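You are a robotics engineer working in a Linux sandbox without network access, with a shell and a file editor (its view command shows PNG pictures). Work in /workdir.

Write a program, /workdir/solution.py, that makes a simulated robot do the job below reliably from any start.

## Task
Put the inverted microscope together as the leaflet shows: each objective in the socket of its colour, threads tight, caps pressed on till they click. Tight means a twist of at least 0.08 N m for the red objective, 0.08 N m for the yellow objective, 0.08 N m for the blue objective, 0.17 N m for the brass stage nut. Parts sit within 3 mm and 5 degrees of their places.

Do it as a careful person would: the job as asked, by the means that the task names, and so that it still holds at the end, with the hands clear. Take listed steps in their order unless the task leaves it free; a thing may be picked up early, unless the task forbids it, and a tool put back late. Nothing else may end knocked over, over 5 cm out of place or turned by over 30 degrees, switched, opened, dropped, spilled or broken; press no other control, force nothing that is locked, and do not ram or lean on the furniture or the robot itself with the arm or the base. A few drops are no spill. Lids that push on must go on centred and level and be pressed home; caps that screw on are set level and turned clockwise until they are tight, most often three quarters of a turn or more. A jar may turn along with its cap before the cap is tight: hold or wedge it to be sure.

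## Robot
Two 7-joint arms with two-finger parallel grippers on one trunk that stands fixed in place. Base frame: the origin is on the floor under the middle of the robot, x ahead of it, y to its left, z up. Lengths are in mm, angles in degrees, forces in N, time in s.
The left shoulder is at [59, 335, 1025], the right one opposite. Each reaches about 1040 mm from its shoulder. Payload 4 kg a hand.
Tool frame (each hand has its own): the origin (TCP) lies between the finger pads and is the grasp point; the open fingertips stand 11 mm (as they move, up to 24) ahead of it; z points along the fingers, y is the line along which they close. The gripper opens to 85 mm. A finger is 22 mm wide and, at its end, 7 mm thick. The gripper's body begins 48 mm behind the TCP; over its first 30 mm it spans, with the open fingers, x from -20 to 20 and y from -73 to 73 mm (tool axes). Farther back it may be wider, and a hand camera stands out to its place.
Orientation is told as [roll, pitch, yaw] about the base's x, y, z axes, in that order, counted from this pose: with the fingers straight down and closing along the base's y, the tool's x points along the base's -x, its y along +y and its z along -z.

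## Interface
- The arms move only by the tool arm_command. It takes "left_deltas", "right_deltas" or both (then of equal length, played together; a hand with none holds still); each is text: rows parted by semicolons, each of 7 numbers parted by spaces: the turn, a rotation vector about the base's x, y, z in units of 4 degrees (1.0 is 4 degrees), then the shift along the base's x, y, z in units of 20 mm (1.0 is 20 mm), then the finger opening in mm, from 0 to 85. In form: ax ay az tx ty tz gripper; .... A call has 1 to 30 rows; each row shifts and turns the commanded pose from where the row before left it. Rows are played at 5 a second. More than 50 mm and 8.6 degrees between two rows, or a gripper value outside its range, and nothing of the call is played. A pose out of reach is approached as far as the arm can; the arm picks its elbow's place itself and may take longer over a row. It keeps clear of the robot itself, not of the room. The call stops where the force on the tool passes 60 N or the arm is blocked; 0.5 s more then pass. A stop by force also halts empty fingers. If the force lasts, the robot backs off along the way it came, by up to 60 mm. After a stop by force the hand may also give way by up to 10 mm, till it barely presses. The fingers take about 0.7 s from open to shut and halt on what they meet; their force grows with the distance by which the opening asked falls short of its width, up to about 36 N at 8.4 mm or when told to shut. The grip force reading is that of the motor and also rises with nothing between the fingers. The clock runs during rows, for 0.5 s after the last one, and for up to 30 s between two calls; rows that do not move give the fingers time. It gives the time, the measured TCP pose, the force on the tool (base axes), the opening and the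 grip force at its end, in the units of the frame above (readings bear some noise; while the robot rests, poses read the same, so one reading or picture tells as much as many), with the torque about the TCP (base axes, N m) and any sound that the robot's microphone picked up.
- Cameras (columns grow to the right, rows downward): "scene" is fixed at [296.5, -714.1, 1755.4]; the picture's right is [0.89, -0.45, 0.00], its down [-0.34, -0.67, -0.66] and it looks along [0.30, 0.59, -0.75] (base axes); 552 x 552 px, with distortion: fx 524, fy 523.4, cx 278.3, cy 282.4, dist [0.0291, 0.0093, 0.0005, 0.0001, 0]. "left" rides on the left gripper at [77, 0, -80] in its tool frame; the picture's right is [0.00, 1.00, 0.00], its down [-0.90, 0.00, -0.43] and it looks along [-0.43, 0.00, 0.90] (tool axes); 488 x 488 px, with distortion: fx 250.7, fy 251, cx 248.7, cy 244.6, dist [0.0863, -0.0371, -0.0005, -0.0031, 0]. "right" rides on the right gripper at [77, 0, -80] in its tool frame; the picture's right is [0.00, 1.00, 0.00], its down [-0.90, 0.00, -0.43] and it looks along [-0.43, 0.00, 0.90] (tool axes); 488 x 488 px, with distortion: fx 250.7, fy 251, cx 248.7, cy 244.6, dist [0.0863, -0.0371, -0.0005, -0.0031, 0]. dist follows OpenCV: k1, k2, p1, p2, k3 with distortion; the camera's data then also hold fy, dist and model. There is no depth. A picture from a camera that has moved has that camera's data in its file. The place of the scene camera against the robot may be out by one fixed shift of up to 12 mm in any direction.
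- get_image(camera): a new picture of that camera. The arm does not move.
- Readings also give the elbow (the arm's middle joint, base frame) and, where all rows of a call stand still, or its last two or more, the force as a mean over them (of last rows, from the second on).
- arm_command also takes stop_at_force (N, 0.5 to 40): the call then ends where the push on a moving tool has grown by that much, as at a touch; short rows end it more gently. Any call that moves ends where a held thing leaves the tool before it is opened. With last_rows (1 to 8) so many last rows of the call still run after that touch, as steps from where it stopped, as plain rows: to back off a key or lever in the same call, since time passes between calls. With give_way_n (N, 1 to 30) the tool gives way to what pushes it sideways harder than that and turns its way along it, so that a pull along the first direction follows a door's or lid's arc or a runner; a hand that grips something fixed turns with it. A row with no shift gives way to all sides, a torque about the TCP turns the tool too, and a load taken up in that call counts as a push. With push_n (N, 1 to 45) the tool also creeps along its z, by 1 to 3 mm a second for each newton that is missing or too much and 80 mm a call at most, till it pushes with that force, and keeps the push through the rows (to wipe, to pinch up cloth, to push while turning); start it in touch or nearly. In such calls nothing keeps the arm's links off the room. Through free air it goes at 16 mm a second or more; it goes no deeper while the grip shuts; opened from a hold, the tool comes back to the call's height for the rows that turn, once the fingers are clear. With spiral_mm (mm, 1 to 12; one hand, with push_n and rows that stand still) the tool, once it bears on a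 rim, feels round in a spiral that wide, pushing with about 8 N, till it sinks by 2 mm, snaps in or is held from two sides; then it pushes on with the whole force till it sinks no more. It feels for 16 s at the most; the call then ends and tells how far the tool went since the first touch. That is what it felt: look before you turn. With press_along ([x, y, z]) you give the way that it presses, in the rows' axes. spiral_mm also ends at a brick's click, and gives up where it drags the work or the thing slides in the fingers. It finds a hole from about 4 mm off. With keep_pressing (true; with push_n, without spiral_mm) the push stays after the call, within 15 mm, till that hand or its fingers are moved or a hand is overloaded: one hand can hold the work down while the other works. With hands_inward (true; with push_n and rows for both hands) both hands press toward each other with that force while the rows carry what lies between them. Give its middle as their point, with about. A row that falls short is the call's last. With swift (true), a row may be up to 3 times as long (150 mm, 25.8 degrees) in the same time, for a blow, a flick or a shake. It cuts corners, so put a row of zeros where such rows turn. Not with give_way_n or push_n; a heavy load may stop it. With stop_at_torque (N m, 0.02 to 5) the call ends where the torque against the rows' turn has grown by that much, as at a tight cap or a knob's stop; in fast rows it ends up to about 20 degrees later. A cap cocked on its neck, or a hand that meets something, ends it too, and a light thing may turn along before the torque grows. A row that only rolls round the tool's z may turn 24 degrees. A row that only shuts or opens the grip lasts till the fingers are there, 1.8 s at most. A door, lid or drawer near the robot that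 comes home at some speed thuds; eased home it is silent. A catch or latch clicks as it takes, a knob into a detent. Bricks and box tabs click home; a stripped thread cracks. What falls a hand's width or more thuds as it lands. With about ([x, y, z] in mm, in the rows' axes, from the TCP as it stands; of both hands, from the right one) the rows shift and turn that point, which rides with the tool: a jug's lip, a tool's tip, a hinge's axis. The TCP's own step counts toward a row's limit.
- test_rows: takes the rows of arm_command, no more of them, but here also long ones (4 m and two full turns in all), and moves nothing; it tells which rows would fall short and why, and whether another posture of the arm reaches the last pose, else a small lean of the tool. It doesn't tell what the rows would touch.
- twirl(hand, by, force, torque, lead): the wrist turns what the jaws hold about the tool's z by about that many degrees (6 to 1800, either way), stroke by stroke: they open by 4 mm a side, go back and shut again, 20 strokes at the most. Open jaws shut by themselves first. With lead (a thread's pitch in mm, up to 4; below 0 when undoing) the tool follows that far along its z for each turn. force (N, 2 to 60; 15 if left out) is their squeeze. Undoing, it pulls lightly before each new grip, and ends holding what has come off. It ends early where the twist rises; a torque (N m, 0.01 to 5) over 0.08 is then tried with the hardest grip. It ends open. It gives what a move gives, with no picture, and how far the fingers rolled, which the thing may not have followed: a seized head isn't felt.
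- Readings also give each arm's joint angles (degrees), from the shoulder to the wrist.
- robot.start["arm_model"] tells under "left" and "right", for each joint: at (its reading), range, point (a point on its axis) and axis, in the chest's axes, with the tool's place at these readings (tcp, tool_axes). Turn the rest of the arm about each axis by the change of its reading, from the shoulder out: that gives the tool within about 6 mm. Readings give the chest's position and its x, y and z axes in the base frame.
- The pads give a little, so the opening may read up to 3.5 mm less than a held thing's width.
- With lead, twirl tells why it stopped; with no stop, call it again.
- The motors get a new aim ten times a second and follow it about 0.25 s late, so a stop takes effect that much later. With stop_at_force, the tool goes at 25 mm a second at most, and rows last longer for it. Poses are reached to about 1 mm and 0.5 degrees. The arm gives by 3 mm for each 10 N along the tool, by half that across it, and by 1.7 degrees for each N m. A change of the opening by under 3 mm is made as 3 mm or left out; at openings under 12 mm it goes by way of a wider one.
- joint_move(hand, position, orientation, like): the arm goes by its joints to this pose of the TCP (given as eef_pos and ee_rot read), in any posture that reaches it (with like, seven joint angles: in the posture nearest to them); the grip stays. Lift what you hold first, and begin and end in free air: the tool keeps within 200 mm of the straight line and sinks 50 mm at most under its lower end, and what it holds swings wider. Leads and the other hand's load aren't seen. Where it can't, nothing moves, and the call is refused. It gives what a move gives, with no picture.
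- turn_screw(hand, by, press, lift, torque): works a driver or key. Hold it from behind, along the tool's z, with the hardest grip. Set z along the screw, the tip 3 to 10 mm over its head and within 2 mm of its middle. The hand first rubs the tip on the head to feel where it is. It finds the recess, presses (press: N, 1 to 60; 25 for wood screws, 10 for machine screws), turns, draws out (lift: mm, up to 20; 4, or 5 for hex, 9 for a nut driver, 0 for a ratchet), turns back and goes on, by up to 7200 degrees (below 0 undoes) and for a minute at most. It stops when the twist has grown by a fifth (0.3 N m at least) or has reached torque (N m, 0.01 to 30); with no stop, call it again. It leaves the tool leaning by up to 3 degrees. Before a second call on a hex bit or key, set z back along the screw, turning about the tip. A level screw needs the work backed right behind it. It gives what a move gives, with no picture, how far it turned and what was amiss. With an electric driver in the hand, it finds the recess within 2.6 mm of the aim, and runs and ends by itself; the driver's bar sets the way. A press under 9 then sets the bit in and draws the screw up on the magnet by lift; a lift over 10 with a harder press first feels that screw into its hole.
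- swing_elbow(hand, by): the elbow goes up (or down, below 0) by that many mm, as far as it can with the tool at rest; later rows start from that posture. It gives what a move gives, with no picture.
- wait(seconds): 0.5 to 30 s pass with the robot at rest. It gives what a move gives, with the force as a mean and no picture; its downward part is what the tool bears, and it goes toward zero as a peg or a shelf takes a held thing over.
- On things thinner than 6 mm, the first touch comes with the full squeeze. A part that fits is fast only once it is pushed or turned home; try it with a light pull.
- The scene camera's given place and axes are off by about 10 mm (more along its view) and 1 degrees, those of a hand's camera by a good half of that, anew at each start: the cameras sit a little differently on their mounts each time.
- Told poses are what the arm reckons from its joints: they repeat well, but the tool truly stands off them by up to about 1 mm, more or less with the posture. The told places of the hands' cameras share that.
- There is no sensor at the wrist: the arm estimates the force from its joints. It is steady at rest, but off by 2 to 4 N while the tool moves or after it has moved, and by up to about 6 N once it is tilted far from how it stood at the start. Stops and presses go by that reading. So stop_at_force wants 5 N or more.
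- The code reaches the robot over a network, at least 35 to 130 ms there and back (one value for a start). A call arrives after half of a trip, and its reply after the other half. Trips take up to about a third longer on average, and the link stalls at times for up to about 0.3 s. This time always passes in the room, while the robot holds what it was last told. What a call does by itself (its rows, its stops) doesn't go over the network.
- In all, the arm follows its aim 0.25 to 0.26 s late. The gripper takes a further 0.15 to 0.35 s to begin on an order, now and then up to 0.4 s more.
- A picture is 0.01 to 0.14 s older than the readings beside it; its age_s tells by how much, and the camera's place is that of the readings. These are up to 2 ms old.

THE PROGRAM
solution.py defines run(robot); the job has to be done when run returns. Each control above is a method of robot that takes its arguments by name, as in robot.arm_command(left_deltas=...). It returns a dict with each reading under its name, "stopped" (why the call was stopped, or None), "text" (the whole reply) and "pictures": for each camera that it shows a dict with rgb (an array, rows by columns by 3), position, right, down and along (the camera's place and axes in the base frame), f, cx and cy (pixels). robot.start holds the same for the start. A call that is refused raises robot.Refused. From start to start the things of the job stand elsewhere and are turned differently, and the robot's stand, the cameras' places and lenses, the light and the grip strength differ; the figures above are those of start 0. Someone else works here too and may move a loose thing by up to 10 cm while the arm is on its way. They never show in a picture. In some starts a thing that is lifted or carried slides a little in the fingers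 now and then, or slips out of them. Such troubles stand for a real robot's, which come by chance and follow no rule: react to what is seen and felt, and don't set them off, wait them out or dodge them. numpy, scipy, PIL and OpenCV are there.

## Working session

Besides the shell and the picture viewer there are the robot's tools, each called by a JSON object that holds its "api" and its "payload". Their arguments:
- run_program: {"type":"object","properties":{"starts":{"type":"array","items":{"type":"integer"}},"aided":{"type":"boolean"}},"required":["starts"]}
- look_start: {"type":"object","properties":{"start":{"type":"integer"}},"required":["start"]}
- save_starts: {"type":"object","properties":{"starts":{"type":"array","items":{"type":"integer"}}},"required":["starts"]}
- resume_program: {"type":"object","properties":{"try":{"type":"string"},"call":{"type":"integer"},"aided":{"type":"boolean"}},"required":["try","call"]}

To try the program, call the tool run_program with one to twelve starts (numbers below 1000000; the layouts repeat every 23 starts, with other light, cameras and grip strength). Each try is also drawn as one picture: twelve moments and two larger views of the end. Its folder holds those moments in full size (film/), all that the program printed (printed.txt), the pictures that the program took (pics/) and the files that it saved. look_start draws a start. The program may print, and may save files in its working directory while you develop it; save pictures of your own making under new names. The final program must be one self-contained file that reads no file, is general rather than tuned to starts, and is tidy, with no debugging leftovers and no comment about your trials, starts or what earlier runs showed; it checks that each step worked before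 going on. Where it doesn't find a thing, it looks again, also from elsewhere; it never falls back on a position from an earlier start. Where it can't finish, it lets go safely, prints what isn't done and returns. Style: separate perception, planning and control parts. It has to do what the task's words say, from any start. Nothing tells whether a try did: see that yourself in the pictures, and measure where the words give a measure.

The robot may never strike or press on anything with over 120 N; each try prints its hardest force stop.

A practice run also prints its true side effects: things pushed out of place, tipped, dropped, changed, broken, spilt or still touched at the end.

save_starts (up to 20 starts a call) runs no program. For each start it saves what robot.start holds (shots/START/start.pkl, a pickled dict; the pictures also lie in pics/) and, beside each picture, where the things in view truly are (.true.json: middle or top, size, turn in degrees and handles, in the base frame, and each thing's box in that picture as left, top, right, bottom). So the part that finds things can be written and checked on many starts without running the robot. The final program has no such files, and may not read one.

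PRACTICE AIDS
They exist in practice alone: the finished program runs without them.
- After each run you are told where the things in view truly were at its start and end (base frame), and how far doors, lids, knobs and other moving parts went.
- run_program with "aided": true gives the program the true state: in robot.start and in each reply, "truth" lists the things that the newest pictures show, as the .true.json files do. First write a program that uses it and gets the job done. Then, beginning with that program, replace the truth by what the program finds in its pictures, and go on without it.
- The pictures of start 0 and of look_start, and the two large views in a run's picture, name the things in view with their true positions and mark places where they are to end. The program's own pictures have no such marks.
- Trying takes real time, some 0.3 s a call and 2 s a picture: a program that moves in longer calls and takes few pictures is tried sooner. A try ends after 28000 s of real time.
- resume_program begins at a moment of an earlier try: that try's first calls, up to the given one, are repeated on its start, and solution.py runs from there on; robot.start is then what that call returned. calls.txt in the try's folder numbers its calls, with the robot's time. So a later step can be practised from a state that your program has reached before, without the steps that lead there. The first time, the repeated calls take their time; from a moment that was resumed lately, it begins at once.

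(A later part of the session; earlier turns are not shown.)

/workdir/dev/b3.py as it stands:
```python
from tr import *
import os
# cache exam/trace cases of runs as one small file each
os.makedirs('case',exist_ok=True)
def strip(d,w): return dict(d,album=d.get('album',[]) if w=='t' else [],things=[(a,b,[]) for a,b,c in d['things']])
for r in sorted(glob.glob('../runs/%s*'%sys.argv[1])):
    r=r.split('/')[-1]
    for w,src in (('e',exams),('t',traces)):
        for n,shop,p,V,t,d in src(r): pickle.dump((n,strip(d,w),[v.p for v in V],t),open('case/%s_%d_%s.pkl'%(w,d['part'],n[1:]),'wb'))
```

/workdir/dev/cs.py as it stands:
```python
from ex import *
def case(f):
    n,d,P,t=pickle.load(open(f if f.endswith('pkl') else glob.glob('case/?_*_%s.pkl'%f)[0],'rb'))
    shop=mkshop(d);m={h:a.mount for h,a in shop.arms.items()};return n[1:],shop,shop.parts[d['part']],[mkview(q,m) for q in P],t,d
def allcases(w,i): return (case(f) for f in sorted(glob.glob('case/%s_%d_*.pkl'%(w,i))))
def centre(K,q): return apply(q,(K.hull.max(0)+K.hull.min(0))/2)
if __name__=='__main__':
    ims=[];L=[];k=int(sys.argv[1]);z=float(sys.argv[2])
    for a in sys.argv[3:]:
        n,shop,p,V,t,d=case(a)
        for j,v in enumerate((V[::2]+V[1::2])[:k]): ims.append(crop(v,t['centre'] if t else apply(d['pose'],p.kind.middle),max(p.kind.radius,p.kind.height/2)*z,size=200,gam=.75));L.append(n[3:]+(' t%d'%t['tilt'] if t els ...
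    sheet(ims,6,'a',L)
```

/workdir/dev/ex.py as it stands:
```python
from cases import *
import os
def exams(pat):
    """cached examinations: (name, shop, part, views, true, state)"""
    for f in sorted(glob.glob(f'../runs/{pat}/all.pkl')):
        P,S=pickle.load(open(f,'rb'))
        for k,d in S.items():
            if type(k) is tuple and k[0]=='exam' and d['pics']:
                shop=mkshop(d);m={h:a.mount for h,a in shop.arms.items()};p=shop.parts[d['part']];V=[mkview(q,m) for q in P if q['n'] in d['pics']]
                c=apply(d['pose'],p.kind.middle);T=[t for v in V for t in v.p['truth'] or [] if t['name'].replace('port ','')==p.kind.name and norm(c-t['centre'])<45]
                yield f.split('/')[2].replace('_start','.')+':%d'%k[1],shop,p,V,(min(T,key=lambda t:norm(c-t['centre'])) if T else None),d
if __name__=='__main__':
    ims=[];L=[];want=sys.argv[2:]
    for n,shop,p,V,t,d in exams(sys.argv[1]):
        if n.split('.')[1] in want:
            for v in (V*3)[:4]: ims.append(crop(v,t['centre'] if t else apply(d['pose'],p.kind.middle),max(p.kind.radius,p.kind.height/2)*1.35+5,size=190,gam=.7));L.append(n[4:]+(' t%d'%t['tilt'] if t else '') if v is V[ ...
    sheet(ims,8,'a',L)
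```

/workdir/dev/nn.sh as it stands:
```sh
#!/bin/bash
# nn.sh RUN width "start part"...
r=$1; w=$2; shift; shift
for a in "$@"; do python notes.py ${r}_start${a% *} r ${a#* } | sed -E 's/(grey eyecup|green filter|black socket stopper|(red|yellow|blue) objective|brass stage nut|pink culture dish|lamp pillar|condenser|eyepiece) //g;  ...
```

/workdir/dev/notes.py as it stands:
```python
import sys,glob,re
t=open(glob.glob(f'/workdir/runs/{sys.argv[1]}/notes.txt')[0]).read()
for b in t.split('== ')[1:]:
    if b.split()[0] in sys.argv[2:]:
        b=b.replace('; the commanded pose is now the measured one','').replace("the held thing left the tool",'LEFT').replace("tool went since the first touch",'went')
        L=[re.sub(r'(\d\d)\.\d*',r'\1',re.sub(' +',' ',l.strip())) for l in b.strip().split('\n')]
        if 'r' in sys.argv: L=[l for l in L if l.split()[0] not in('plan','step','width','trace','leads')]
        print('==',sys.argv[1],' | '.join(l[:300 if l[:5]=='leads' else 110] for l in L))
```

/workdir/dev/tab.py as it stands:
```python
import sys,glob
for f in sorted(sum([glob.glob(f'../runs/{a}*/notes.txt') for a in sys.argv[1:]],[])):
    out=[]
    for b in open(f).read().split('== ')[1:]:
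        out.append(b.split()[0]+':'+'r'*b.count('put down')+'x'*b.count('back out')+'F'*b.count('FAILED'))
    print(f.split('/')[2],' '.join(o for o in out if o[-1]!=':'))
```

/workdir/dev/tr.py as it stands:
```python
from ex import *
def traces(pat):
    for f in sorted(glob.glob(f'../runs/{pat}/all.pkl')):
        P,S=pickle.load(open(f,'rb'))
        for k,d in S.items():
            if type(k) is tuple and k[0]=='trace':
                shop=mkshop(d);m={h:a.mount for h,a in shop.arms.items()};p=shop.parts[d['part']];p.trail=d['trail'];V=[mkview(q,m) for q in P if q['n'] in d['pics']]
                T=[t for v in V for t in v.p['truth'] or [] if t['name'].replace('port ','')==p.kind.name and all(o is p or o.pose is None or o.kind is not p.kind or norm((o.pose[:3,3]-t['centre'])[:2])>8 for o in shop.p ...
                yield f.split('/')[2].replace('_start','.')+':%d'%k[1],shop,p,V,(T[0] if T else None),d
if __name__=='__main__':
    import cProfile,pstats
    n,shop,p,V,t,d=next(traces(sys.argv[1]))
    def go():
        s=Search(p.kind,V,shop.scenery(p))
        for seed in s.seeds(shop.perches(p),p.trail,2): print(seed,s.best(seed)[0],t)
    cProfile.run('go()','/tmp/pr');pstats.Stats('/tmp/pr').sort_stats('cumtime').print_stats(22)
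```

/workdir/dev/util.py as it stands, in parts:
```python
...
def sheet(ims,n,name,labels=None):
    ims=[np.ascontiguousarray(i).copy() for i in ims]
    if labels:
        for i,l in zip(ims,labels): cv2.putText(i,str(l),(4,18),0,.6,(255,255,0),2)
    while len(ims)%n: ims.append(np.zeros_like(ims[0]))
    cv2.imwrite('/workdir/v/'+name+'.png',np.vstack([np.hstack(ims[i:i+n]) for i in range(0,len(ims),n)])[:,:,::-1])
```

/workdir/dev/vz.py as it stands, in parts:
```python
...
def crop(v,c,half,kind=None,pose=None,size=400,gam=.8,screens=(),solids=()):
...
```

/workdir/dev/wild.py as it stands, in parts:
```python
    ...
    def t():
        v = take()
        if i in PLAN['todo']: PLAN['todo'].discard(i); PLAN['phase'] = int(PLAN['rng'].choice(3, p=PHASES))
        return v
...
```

{"api": "run_program", "payload": {"starts": [11,12,13,14,15,16], "aided": true}}

```text
start 11: the program ran to its end; ended at 2011 s after 742 calls; force stops 0; side effects: none; picture: runs/030_start11/film.png
truly, at the start (base frame, mm): stage plate middle [606.0, 407.0, 925.0], turned -78.0 degrees; blue dish ring middle [642.0, 581.0, 908.0], turned -53.0 degrees; pink culture dish middle [701.0, 476.0, 906.0], turned -46.0 degrees; binocular head middle [606.0, -28.0, 941.0], turned -72.0 degrees; eyepiece middle [606.0, -134.0, 926.0], turned -82.0 degrees; eyepiece middle [625.0, -209.0, 926.0], turned -108.0 degrees; lamp pillar middle [766.0, 3.0, 994.0], turned -88.0 degrees; condenser middle [765.0, -106.0, 928.0], turned -70.0 degrees; green filter middle [692.0, -291.0, 906.0], turned -102.0 degrees; red objective middle [493.0, 404.0, 923.0], turned -86.0 degrees; yellow objective middle [496.0, 354.0, 927.0], turned -86.0 degrees; blue objective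 middle [490.0, 453.0, 931.0], turned -86.0 degrees; black socket stopper middle [499.0, 304.0, 916.0], turned -86.0 degrees; brass stage nut middle [480.0, 543.0, 908.0], turned -76.0 degrees; brass stage nut middle [566.0, 578.0, 908.0], turned -93.0 degrees; grey eyecup middle [565.0, -196.0, 908.0], turned -76.0 degrees
truly, at the end (base frame, mm): stage plate middle [716.0, 182.0, 1012.0], turned -83.0 degrees; blue dish ring middle [642.0, 581.0, 908.0], turned -53.0 degrees; pink culture dish middle [701.0, 476.0, 906.0], turned -46.0 degrees; binocular head middle [606.0, -28.0, 941.0], turned -72.0 degrees; eyepiece middle [606.0, -134.0, 926.0], turned -82.0 degrees; eyepiece middle [625.0, -209.0, 926.0], turned -108.0 degrees; lamp pillar middle [766.0, 3.0, 994.0], turned -88.0 degrees; condenser middle [765.0, -106.0, 928.0], turned -70.0 degrees; green filter middle [692.0, -291.0, 906.0], turned -102.0 degrees; red objective middle [643.0, 205.0, 989.0], turned -42.0 degrees; yellow objective middle [680.0, 177.0, 993.0], turned -80.0 degrees; blue objective middle [651.0, 140.0, 997.0], turned -84.0 degrees; black socket stopper middle [615.0, 169.0, 982.0], turned -83.0 degrees; brass stage nut middle [480.0, 543.0, 908.0], turned -76.0 degrees; brass stage nut middle [559.0, 558.0, 913.0], turned -95.0 degrees; grey eyecup middle [565.0, -196.0, 908.0], turned -76.0 degrees
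drops [0, 4, 6, 10]
black socket stopper: dropped on purpose
stage plate: dropped on purpose
stage plate: no hand can take it from where it lies
stage plate: no hand can take it from where it lies
stage plate: no hand can take it from where it lies
stage plate: no hand can take it from where it lies
TIME LIMIT

start 12: the program ran to its end; ended at 3848 s after 1472 calls; force stops 0; side effects: inv ocular0 on the floor; inv eyecup1 on the floor; picture: runs/030_start12/film.png
truly, at the start (base frame, mm): stage plate middle [581.0, 435.0, 925.0], turned -77.0 degrees; blue dish ring middle [677.0, 629.0, 908.0], turned -84.0 degrees; pink culture dish middle [681.0, 515.0, 906.0], turned -63.0 degrees; binocular head middle [589.0, 18.0, 941.0], turned -82.0 degrees; eyepiece middle [692.0, -114.0, 926.0], turned -102.0 degrees; eyepiece middle [614.0, -173.0, 926.0], turned -76.0 degrees; lamp pillar middle [726.0, 4.0, 994.0], turned -82.0 degrees; condenser middle [771.0, -141.0, 928.0], turned -106.0 degrees; green filter middle [630.0, -272.0, 906.0], turned -66.0 degrees; red objective middle [462.0, 405.0, 923.0], turned -73.0 degrees; yellow objective middle [476.0, 357.0, 927.0], turned -73.0 degrees; blue objective middle [447.0, 452.0, 931.0], turned -73.0 degrees; black socket stopper middle [491.0, 309.0, 916.0], turned -73.0 degrees; brass stage nut middle [557.0, 586.0, 908.0], turned -109.0 degrees; brass stage nut middle [493.0, 617.0, 908.0], turned -67.0 degrees; grey eyecup middle [549.0, -198.0, 908.0], turned -79.0 degrees
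truly, at the end (base frame, mm): stage plate middle [582.0, 436.0, 924.0], turned -77.0 degrees; blue dish ring middle [677.0, 629.0, 908.0], turned -84.0 degrees; pink culture dish middle [681.0, 515.0, 906.0], turned -63.0 degrees; binocular head middle [511.0, 173.0, 1037.0], turned -82.0 degrees; eyepiece middle [481.0, 137.0, 1071.0], turned -69.0 degrees; lamp pillar middle [726.0, 4.0, 994.0], turned -82.0 degrees; condenser middle [771.0, -141.0, 928.0], turned -106.0 degrees; green filter middle [630.0, -272.0, 906.0], turned -66.0 degrees; red objective middle [629.0, 223.0, 989.0], turned -39.0 degrees; yellow objective middle [666.0, 195.0, 993.0], turned -70.0 degrees; blue objective middle [638.0, 158.0, 997.0], turned -71.0 degrees; black socket stopper middle [601.0, 186.0, 982.0], turned -73.0 degrees; brass stage nut middle [676.0, 126.0, 1044.0], turned -108.0 degrees; brass stage nut middle [656.0, 264.0, 1044.0], turned -92.0 degrees; grey eyecup middle [549.0, -198.0, 908.0], turned -79.0 degrees; grey eyecup middle [371.0, -80.0, 8.0], turned -53.0 degrees
drops [4, 10, 14, 16]
stage plate: dropped on purpose
stage plate: the left arm was stopped: stopped in row 5 (left hand): the held thing left the tool; the commanded pose is now the measured one
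stage plate: the fingers did not close on it
eyepiece: dropped on purpose
eyepiece: it is nowhere to be seen
eyepiece: it is nowhere to be seen
eyepiece: it is nowhere to be seen
eyepiece: it is nowhere to be seen
grey eyecup: dropped on purpose
grey eyecup: it is nowhere to be seen
TIME LIMIT

start 13: the program ran to its end; ended at 3467 s after 1439 calls; force stops 0; side effects: inv ocular0 on the floor; picture: runs/030_start13/film.png
truly, at the start (base frame, mm): stage plate middle [555.0, 466.0, 925.0], turned -77.0 degrees; blue dish ring middle [501.0, 644.0, 908.0], turned -98.0 degrees; pink culture dish middle [647.0, 497.0, 906.0], turned -91.0 degrees; binocular head middle [608.0, 29.0, 941.0], turned -98.0 degrees; eyepiece middle [513.0, -2.0, 926.0], turned -63.0 degrees; eyepiece middle [631.0, -154.0, 926.0], turned -50.0 degrees; lamp pillar middle [786.0, 81.0, 994.0], turned -61.0 degrees; condenser middle [688.0, -69.0, 928.0], turned -45.0 degrees; green filter middle [643.0, -210.0, 906.0], turned -66.0 degrees; red objective middle [409.0, 434.0, 923.0], turned -77.0 degrees; yellow objective middle [421.0, 386.0, 927.0], turned -77.0 degrees; blue objective middle [398.0, 483.0, 931.0], turned -77.0 degrees; black socket stopper middle [432.0, 337.0, 916.0], turned -77.0 degrees; brass stage nut middle [397.0, 645.0, 908.0], turned -61.0 degrees; brass stage nut middle [396.0, 551.0, 908.0], turned -60.0 degrees; grey eyecup middle [599.0, -102.0, 908.0], turned -72.0 degrees
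truly, at the end (base frame, mm): stage plate middle [643.0, 235.0, 1039.0], turned -77.0 degrees; blue dish ring middle [643.0, 235.0, 1039.0], turned -138.0 degrees; pink culture dish middle [644.0, 235.0, 1049.0], turned -111.0 degrees; binocular head middle [490.0, 199.0, 1037.0], turned -76.0 degrees; eyepiece middle [-271.0, 914.0, 16.0], turned -141.0 degrees; eyepiece middle [464.0, 161.0, 1071.0], turned 28.0 degrees; lamp pillar middle [786.0, 81.0, 994.0], turned -61.0 degrees; condenser middle [688.0, -69.0, 928.0], turned -45.0 degrees; green filter middle [643.0, -210.0, 906.0], turned -66.0 degrees; red objective middle [603.0, 259.0, 989.0], turned -43.0 degrees; blue objective middle [618.0, 195.0, 997.0], turned -71.0 degrees; black socket stopper middle [578.0, 220.0, 982.0], turned -97.0 degrees; brass stage nut middle [627.0, 303.0, 1044.0], turned -119.0 degrees; brass stage nut middle [658.0, 166.0, 1044.0], turned -101.0 degrees; grey eyecup middle [599.0, -102.0, 908.0], turned -72.0 degrees; grey eyecup middle [446.0, 157.0, 1091.0], turned 73.0 degrees
drops [1, 8, 10, 14]
red objective: dropped on purpose
pink culture dish: dropped on purpose
eyepiece: dropped on purpose
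eyepiece: it is nowhere to be seen
eyepiece: it is nowhere to be seen
eyepiece: it is nowhere to be seen
eyepiece: it is nowhere to be seen
eyepiece: it is no longer where it was
grey eyecup: dropped on purpose
grey eyecup: it does not click
grey eyecup: it does not click
TIME LIMIT

start 14: the program ran to its end; ended at 3636 s after 1548 calls; force stops 0; side effects: inv blank on the floor; picture: runs/030_start14/film.png
truly, at the start (base frame, mm): stage plate middle [714.0, -115.0, 925.0], turned -123.0 degrees; blue dish ring middle [888.0, -28.0, 908.0], turned -128.0 degrees; pink culture dish middle [817.0, -170.0, 906.0], turned -123.0 degrees; binocular head middle [393.0, -386.0, 941.0], turned -115.0 degrees; eyepiece middle [357.0, -506.0, 926.0], turned -132.0 degrees; eyepiece middle [322.0, -552.0, 926.0], turned -142.0 degrees; lamp pillar middle [583.0, -546.0, 994.0], turned -93.0 degrees; condenser middle [437.0, -585.0, 928.0], turned -99.0 degrees; green filter middle [321.0, -688.0, 906.0], turned -115.0 degrees; red objective middle [613.0, -59.0, 923.0], turned -134.0 degrees; yellow objective middle [578.0, -95.0, 927.0], turned -134.0 degrees; blue objective middle [648.0, -24.0, 931.0], turned -134.0 degrees; black socket stopper middle [543.0, -131.0, 916.0], turned -134.0 degrees; brass stage nut middle [662.0, 46.0, 908.0], turned -150.0 degrees; brass stage nut middle [703.0, 25.0, 908.0], turned -125.0 degrees; grey eyecup middle [285.0, -600.0, 908.0], turned -103.0 degrees
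truly, at the end (base frame, mm): stage plate middle [618.0, -329.0, 1039.0], turned -126.0 degrees; blue dish ring middle [618.0, -328.0, 1039.0], turned -139.0 degrees; pink culture dish middle [618.0, -329.0, 1049.0], turned -123.0 degrees; binocular head middle [493.0, -235.0, 1037.0], turned -127.0 degrees; eyepiece middle [446.0, -239.0, 1071.0], turned -132.0 degrees; eyepiece middle [483.0, -189.0, 1071.0], turned -133.0 degrees; lamp pillar middle [652.0, -354.0, 1054.0], turned -127.0 degrees; condenser middle [616.0, -327.0, 1133.0], turned -66.0 degrees; red objective middle [611.0, -282.0, 989.0], turned -101.0 degrees; blue objective middle [571.0, -335.0, 997.0], turned -178.0 degrees; black socket stopper middle [168.0, 533.0, 12.0], turned -35.0 degrees; brass stage nut middle [576.0, -384.0, 1044.0], turned -169.0 degrees; brass stage nut middle [659.0, -272.0, 1044.0], turned -141.0 degrees; grey eyecup middle [469.0, -179.0, 1091.0], turned -90.0 degrees; grey eyecup middle [432.0, -228.0, 1092.0], turned 151.0 degrees; red port cap middle [514.0, -251.0, 1056.0], turned 143.0 degrees
drops [0, 13, 16, 17]
black socket stopper: dropped on purpose
black socket stopper: it is nowhere to be seen
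black socket stopper: it is nowhere to be seen
black socket stopper: it is nowhere to be seen
black socket stopper: the fingers did not close on it
grey eyecup: dropped on purpose
grey eyecup: it does not click
grey eyecup: it does not click
grey eyecup: it does not click
grey eyecup: it does not click
condenser: dropped on purpose
green filter: dropped on purpose
The microscope is assembled.

start 15: the program ran to its end; ended at 2232 s after 993 calls; force stops 0; side effects: none; picture: runs/030_start15/film.png
truly, at the start (base frame, mm): stage plate middle [704.0, 182.0, 925.0], turned -107.0 degrees; blue dish ring middle [740.0, 379.0, 908.0], turned -95.0 degrees; pink culture dish middle [824.0, 128.0, 906.0], turned -98.0 degrees; binocular head middle [500.0, -180.0, 941.0], turned -97.0 degrees; eyepiece middle [542.0, -320.0, 926.0], turned -124.0 degrees; eyepiece middle [533.0, -389.0, 926.0], turned -102.0 degrees; lamp pillar middle [665.0, -235.0, 994.0], turned -99.0 degrees; condenser middle [638.0, -333.0, 928.0], turned -124.0 degrees; green filter middle [582.0, -422.0, 906.0], turned -75.0 degrees; red objective middle [591.0, 269.0, 923.0], turned -93.0 degrees; yellow objective middle [588.0, 219.0, 927.0], turned -93.0 degrees; blue objective middle [593.0, 319.0, 931.0], turned -93.0 degrees; black socket stopper middle [586.0, 169.0, 916.0], turned -93.0 degrees; brass stage nut middle [592.0, 378.0, 908.0], turned -98.0 degrees; brass stage nut middle [655.0, 399.0, 908.0], turned -120.0 degrees; grey eyecup middle [451.0, -371.0, 908.0], turned -97.0 degrees
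truly, at the end (base frame, mm): stage plate middle [695.0, -38.0, 1039.0], turned -101.0 degrees; blue dish ring middle [695.0, -39.0, 1039.0], turned -126.0 degrees; pink culture dish middle [696.0, -39.0, 1049.0], turned -109.0 degrees; binocular head middle [542.0, -9.0, 1037.0], turned -101.0 degrees; eyepiece middle [513.0, 28.0, 1071.0], turned -101.0 degrees; eyepiece middle [501.0, -33.0, 1071.0], turned -84.0 degrees; lamp pillar middle [737.0, -47.0, 1054.0], turned -101.0 degrees; condenser middle [693.0, -39.0, 1133.0], turned -102.0 degrees; red objective middle [669.0, 0.0, 989.0], turned 4.0 degrees; blue objective middle [656.0, -65.0, 997.0], turned -76.0 degrees; black socket stopper middle [630.0, -26.0, 982.0], turned -102.0 degrees; brass stage nut middle [708.0, 30.0, 1044.0], turned -158.0 degrees; brass stage nut middle [681.0, -108.0, 1044.0], turned -127.0 degrees; grey eyecup middle [496.0, 31.0, 1092.0], turned -83.0 degrees; grey eyecup middle [484.0, -30.0, 1092.0], turned -97.0 degrees; red port cap middle [567.0, -14.0, 1056.0], turned -73.0 degrees
drops [1, 2, 4, 16]
red objective: dropped on purpose
yellow objective: dropped on purpose
stage plate: dropped on purpose
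condenser: dropped on purpose
The microscope is assembled.

start 16: the program ran to its end; ended at 2315 s after 999 calls; force stops 0; side effects: none; picture: runs/030_start16/film.png
truly, at the start (base frame, mm): stage plate middle [627.0, 366.0, 925.0], turned -92.0 degrees; blue dish ring middle [615.0, 596.0, 908.0], turned -58.0 degrees; pink culture dish middle [749.0, 423.0, 906.0], turned -74.0 degrees; binocular head middle [611.0, -20.0, 941.0], turned -91.0 degrees; eyepiece middle [697.0, -194.0, 926.0], turned -84.0 degrees; eyepiece middle [641.0, -151.0, 926.0], turned -96.0 degrees; lamp pillar middle [754.0, -52.0, 994.0], turned -80.0 degrees; condenser middle [776.0, -162.0, 928.0], turned -96.0 degrees; green filter middle [602.0, -234.0, 906.0], turned -106.0 degrees; red objective middle [498.0, 387.0, 923.0], turned -80.0 degrees; yellow objective middle [507.0, 337.0, 927.0], turned -80.0 degrees; blue objective middle [489.0, 436.0, 931.0], turned -80.0 degrees; black socket stopper middle [516.0, 288.0, 916.0], turned -80.0 degrees; brass stage nut middle [482.0, 569.0, 908.0], turned -97.0 degrees; brass stage nut middle [488.0, 507.0, 908.0], turned -70.0 degrees; grey eyecup middle [529.0, -227.0, 908.0], turned -82.0 degrees
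truly, at the end (base frame, mm): stage plate middle [684.0, 155.0, 1039.0], turned -86.0 degrees; blue dish ring middle [684.0, 156.0, 1039.0], turned -32.0 degrees; pink culture dish middle [683.0, 156.0, 1049.0], turned -94.0 degrees; binocular head middle [528.0, 144.0, 1037.0], turned -86.0 degrees; eyepiece middle [495.0, 111.0, 1071.0], turned 98.0 degrees; eyepiece middle [490.0, 173.0, 1071.0], turned -139.0 degrees; lamp pillar middle [726.0, 158.0, 1054.0], turned -86.0 degrees; condenser middle [681.0, 155.0, 1133.0], turned -87.0 degrees; red objective middle [648.0, 186.0, 989.0], turned -70.0 degrees; blue objective middle [653.0, 120.0, 997.0], turned -75.0 degrees; black socket stopper middle [617.0, 151.0, 982.0], turned -80.0 degrees; brass stage nut middle [678.0, 225.0, 1044.0], turned -111.0 degrees; brass stage nut middle [688.0, 85.0, 1044.0], turned -77.0 degrees; grey eyecup middle [477.0, 110.0, 1092.0], turned -97.0 degrees; grey eyecup middle [473.0, 171.0, 1092.0], turned -45.0 degrees; red port cap middle [554.0, 146.0, 1056.0], turned -75.0 degrees
drops [1, 10, 14, 18]
red objective: dropped on purpose
blue dish ring: the left arm was stopped: stopped in row 5 (left hand): the held thing left the tool; the commanded pose is now the measured one
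blue dish ring: the left arm was stopped: stopped in row 5 (left hand): the held thing left the tool; the commanded pose is now the measured one
eyepiece: dropped on purpose
grey eyecup: dropped on purpose
lamp house: dropped on purpose
The microscope is assembled.
```

```bash
cd /workdir/dev; python tab.py 030; grep -h -B3 "drop at" ../runs/030_start1[234]/notes.txt | grep -E "^==|drop at" | cut -c1-70 | paste - - | head -20; ./nn.sh 030 1300 "11 4" "12 4" "13 14" "14 13"; (python b3.py 030 > /dev/null 2>&1 &) ; tail -qn1 ../runs/030*/notes.txt
```

```text
030_start11 0:x 4:xF 5:rrrrrrrr
030_start12 4:rrrrrrrrrrrrrxxxF 10:xF 14:x
030_start13 1:x 8:x 10:xF 11:rx 14:xxx
030_start14 0:xxF 13:xxxxxF 16:rx 17:x
030_start15 1:x 2:rrrx 4:x 16:x
030_start16 1:rx 7:xx 10:rx 11:rr 14:x 18:rx
   drop at 17 of 30 [ 577.4  336.1 1092.6]	   drop at 1 of 2 [ 429.   189.3 1119.9]
   drop at 42 of 42 [ 427.2  127.3 1129.8]	   drop at 3 of 3 [ 603.6  253.2 1030. ]
   drop at 2 of 2 [ 638.4  234.5 1084.5]	   drop at 27 of 34 [ 357.7  142.8 1128. ]
   drop at 9 of 44 [ 589.3 -251.3 1087. ]	   drop at 8 of 24 [ 539.7 -133.3 1072.9]
   drop at 3 of 52 [ 282.6 -598.9  991.2]	   drop at 13 of 42 [ 432.8 -585.3 1163.9]
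   drop at 3 of 4 [ 318.1 -686.   949. ]	
== 030_start11 4 stage plate call 290 t 726 | close look 1.0 [604 407 914] [-0.1 -0.4] | drop at 28 of 28 [643 175 1093] | back out dropped on purpose | ex stage plate 5 0.2 [682 170 955] 90 T 58 err [-22 -10 -57] #365 | in all 0.2 | ex stage plate 5 0.7 [707 180 1006] 57 T 58 err [0.3 -0.1 0.6] #376 | in all 0.7 | ex stage plate 5 0.3 [682 169 1000] 85 T 58 err [-22 -11 -10] #438 | in all 0.3 | ex stage plate 5 0.7 [707 181 1006] 58 T 58 err [0.2 0.1 0.3] #449 | in all 0.7 | ex stage plate 5 0.2 [710 174 900] 0.0 T 58 err [-5.1 -7.5 -101] #511 | in all 0.2 | ex stage plate 5 0.6 [707 181 1006] 58 T 58 err [0.3 0.1 0.3] #522 | in all 0.6 | ex stage plate 5 0.1 [682 170 955] 90 T 58 err [-22 -9.9 -57] #584 | in all 0.1 | ex stage plate 5 0.7 [707 181 1006] 57 T 58 err [0.2 0.2 0.4] #595 | in all 0.5 | FAILED
== 030_start12 4 stage plate call 219 t 563 | close look 1.0 [580 434 914] [0.0 -0.3] | drop at 17 of 30 [577 336 1092] | back out dropped on purpose | found stage plate 0.5 [619 431 914] | ex stage plate 5 0.8 [618 430 910] 10 T 11 err [0.3 -0.6 -0.1] #260 | in all 0.8 | righting left 9.2 23 5.8 6.0 [580 435 914] 0.0 | put down [0.3 -0.2 -0.4] | ex stage plate 5 0.8 [580 434 914] 0.0 T 0 err [0.7 -0.4 -0.] #279 | close look 0.9 [580 435 914] [-0.2 0.4] | ! 288 {'stopped in row 5 (left hand)': 'LEFT'} | back out the left arm was stopped: stopped in row 5 (left hand): LEFT | found stage plate 0.6 [585 434 914] | ex stage plate 5 0.8 [585 434 913] 12 T 13 err [0.1 -0.1 0.5] #319 | in all 0.9 | righting left 9.2 24 -5.6 -6.0 [580 435 914] 0.0 | put down [0.6 -0.2 0.6] | ex stage plate 5 0.8 [581 435 913] 11 T 12 err [0.8 0. 0.5] #338 | righting left 9.2 24 4.2 6.0 [580 435 914] 0.0 | put down [0.0 -0.0 0.6] | ex stage plate 5 0.8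 [580 435 914] 11 T 12 err [0.4 -0.9 -0.3] #357 | righting left 9.2 24 4.1 6.0 [580 435 914] 0.0 | put down [-1.0 0.3 0.8] | ex stage plate 5 0.8 [580 435 914] 11 T 12 err [0.4 -0.6 -0.4] #376 | righting left 9.2 24 4.1 6.0 [580 435 914] 0.0 | put down [-0.5 -1.3 0.6] | ex stage plate 5 0.8 [580 434 914] 11 T 12 err [0.6 -0.2 -0.3] #395 | righting left 9.2 2
== 030_start13 14 call 1168 t 2998 | close look 1.0 [591 -249 900] [0.4 0.2] | ! 1182 {'heard': 'thud'} | drop at 9 of 44 [589 -251 1087] | back out dropped on purpose | found 0.9 [612 -304 899] | ex 5 0.7 [613 -304 900] 0.0 #1214 | in all 0.8 | close look 1.0 [613 -304 900] [0.1 -0.0] | in hand 0.6 0.6 [-0.0 0. -0.] [0. -0.1 0.] | insert -1.4 [-0.3 0.1] | press -1.2 31 False | top 0.6 | ! 1248 {'stopped in row 2 (right hand)': 'the arm was blocked'} | press -4.3 29 False | ! 1254 {'stopped in row 2 (right hand)': 'LEFT'} | top 0.4 | ! 1266 {'stopped in row 2 (right hand)': 'the arm was blocked'} | press -3.6 29 False | ! 1272 {'stopped in row 2 (right hand)': 'LEFT'} | top 0.4 | ! 1284 {'stopped in row 2 (right hand)': 'the arm was blocked'} | press -5.0 29 False | ! 1290 {'stopped in row 2 (right hand)': 'LEFT'} | back out it does not click | in hand 0.6 0.7 [-0.1 0. -0.8] [-0. -0.5 -0.] | insert -1.0 [0.5 0.1] | press -4.4 24 False | top 0.3 | press -5.2 51 False | ! 1327 {'stopped in row 4 (right hand)': 'LEFT'} | top 0.5 | press -9.1 37 False | ! 1339 {'stopped in row 3 (right hand)': 'LEFT'} | top 0.5 | press -3.0 54 False | ! 1351 {'stopped in row 2 (right hand)': 'LEFT'} | back out it does not click | ex 5 0.5 [451 158 1085] 41 T 139 err [0.7 0. 0.4] #1416 | in all 0.5 | 
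== 030_start14 13 call 826 t 2245 | close look 1.0 [284 -600 900] [0.0 -0.3] | drop at 3 of 52 [282 -598 991] | back out dropped on purpose | found 0.9 [267 -622 900] | ex 5 0.7 [267 -621 900] 0.0 T 180 err [-0. 0.2 0.3] #873 | in all 0.8 | close look 0.9 [268 -622 900] [0.1 -0.3] | in hand 0.5 0.7 [0.6 0. 0.6] [0. 2.8 0.] | insert -1.7 [-1.1 -0.6] | press -2.2 32 False | top 0.0 | press -2.1 54 False | ! 907 {'stopped in row 2 (right hand)': 'LEFT'} | top -0.1 | press -1.8 53 False | ! 919 {'stopped in row 2 (right hand)': 'LEFT'} | top 0.2 | press -2.2 54 False | ! 931 {'stopped in row 2 (right hand)': 'LEFT'} | back out it does not click | in hand 0.7 0.8 [0.8 0. 0.5] [-0. 2.5 0.] | insert 0.2 [0.8 1.0] | press -8.9 18 False | top -0.1 | press -1.7 51 False | ! 969 {'stopped in row 4 (right hand)': 'LEFT'} | top 0.0 | press -6.6 53 False | ! 987 {'stopped in row 2 (right hand)': 'LEFT'} | top 0.1 | press -6.6 54 False | ! 1002 {'stopped in row 2 (right hand)': 'LEFT'} | back out it does not click | ex 5 0.5 [473 -180 1085] 41 T 139 err [-0. -0.1 -0.4] #1066 | in all 0.5 | ex 5 0.2 [660 -19 914] 180 T 139 err [190 158 -183] #1078 | in all 0.2 | ex 5 0.1 [626 -54 914] 180 T 139 err [156 123 -183] #1089 | in all 0.1 | ex 5 0.1 [597 -74 921] 180 T 139 err [127 103 -176] #1101 | in
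   END t 2010.80 real 3988 cpu 2144 MB 532 calls 743 pics 255
   END t 3848.00 real 3901 cpu 1053 MB 797 calls 1473 pics 484
   END t 3466.90 real 3901 cpu 1191 MB 808 calls 1440 pics 457
   END t 3635.60 real 3892 cpu 855 MB 810 calls 1548 pics 435
   END t 2231.90 real 2032 cpu 240 MB 498 calls 993 pics 224
   END t 2314.60 real 2155 cpu 293 MB 624 calls 999 pics 254
```

```bash
cd /workdir/dev && sleep 60; python - <<'E'
from cs import *
for i in (13,14,17):
    print(i,[(n,t['tilt']) for n,shop,p,V,t,d in allcases('e',i) if t])
E
grep -h -A40 "^== 17" ../runs/02[467]*/notes.txt ../runs/030*/notes.txt | awk '/^== 17/{s=0} /^== 18/{s=1} !s&&/TRUTH/{for(i=1;i<=NF;i++) if($i=="tilt") printf "%s ",$(i+1)}'
```

```text
13 [('18.16', 90), ('19.6:442', 90), ('19.6:461', 90), ('19.6:480', 180), ('20.6:794', 139), ('20.6:819', 90), ('20.6:839', 180), ('20.6:858', 90), ('24.23:1404', 0), ('24.23:1423', 90), ('24.23:1443', 180), ('24.23:1463', 90), ('24.23:1483', 0), ('24.23:1507', 90), ('24.23:1527', 180), ('24.23:1551', 90), ('24.23:1573', 90), ('24.23:1595', 0), ('24.23:1615', 90), ('24.23:1640', 180), ('24.23:1662', 90), ('24.23:1682', 0), ('24.23:1702', 90), ('24.23:1722', 180), ('24.23:1742', 90), ('24.25:1397', 0), ('24.35:1583', 180), ('24.35:1603', 90), ('24.35:1626', 0), ('24.35:1646', 90), ('24.35:1671', 180), ('24.35:1692', 90), ('24.35:1715', 0), ('24.37:1316', 90), ('24.37:1336', 0), ('24.38:1337', 0), ('24.38:1422', 0), ('24.38:1473', 0), ('28.1:796', 0), ('28.2:1006', 0), ('28.2:1162', 0), ('30.14:1066', 139), ('30.14:1230', 139), ('30.14:873', 180)]
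14 [('24.23:1809', 90), ('24.23:1828', 90), ('24.23:1847', 90), ('24.23:1867', 180), ('24.23:1893', 90), ('24.23:1913', 90), ('24.23:1935', 0), ('24.23:1961', 90), ('24.23:1983', 90), ('24.23:2029', 90), ('24.23:2051', 90), ('24.23:2071', 0), ('24.23:2096', 90), ('24.23:2118', 90), ('24.23:2140', 180), ('24.25:1462', 0), ('24.35:1778', 0), ('24.35:1822', 0), ('24.35:1870', 0), ('30.13:1416', 139), ('30.16:831', 0)]
17 [('24.23:2588', 0), ('24.23:2606', 0), ('24.23:2629', 90), ('24.23:2651', 180), ('24.23:2674', 90), ('24.23:2694', 0), ('24.23:2712', 0), ('24.23:2730', 0), ('24.23:2750', 90), ('24.23:2770', 180), ('24.23:2795', 90), ('24.23:2815', 0), ('24.23:2840', 90), ('24.23:2859', 180), ('24.23:2879', 90), ('24.23:2899', 0), ('24.23:2919', 90), ('24.35:2432', 0), ('24.35:2453', 90), ('24.35:2472', 90), ('24.35:2491', 90), ('24.35:2510', 90), ('24.35:2530', 90), ('24.35:2572', 90), ('24.35:2614', 90), ('24.35:2674', 180), ('24.35:2698', 90), ('24.35:2717', 90), ('24.35:2736', 90), ('24.37:1822', 0), ('24.37:1842', 0), ('24.37:1861', 90), ('24.37:1880', 90), ('24.37:1899', 180), ('24.37:1918', 90), ('24.37:1937', 90), ('24.37:1956', 0), ('24.37:1974', 0), ('24.37:1992', 0), ('24.37:2011', 90), ('24.37:2030', 90), ('24.37:2049', 180), ('24.37:2068', 90), ('24.37:2087', 90), ('24.37:2106', 0), ('24.37:2125', 90), ('24.38:1888', 0), ('26.50:727', 0), ('27.55:727', 0), ('28.1:598', 0), ('29.9:220', 0), ('30.14:1505', 0)]
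1 1 1 1 1 1 1 1 1 1 1 1 1 1 1 1 
```

```bash
cd /workdir/dev && python - <<'E'
from cs import *
ims=[];L=[]
for a in ('24.23:1483','24.23:1527','28.1:796','30.14:873','24.23:2815','24.23:2770','24.37:1956','24.37:1899'):
    n,shop,p,V,t,d=case(a)
    for v in (V[0],V[2],V[4]): ims.append(crop(v,t['centre'],25,size=220,gam=.6));L.append('%s t%d'%(n[3:],t['tilt']) if v is V[0] else '')
for a in ('24.23:1463','24.37:1918'):
    n,shop,p,V,t,d=case(a)
    for v in (V[0],V[2],V[4]): ims.append(crop(v,t['centre'],25,size=220,gam=.6));L.append('%s t%d'%(n[3:],t['tilt']) if v is V[0] else '')
sheet(ims,6,'a',L)
E
```

```text
(no output)
```

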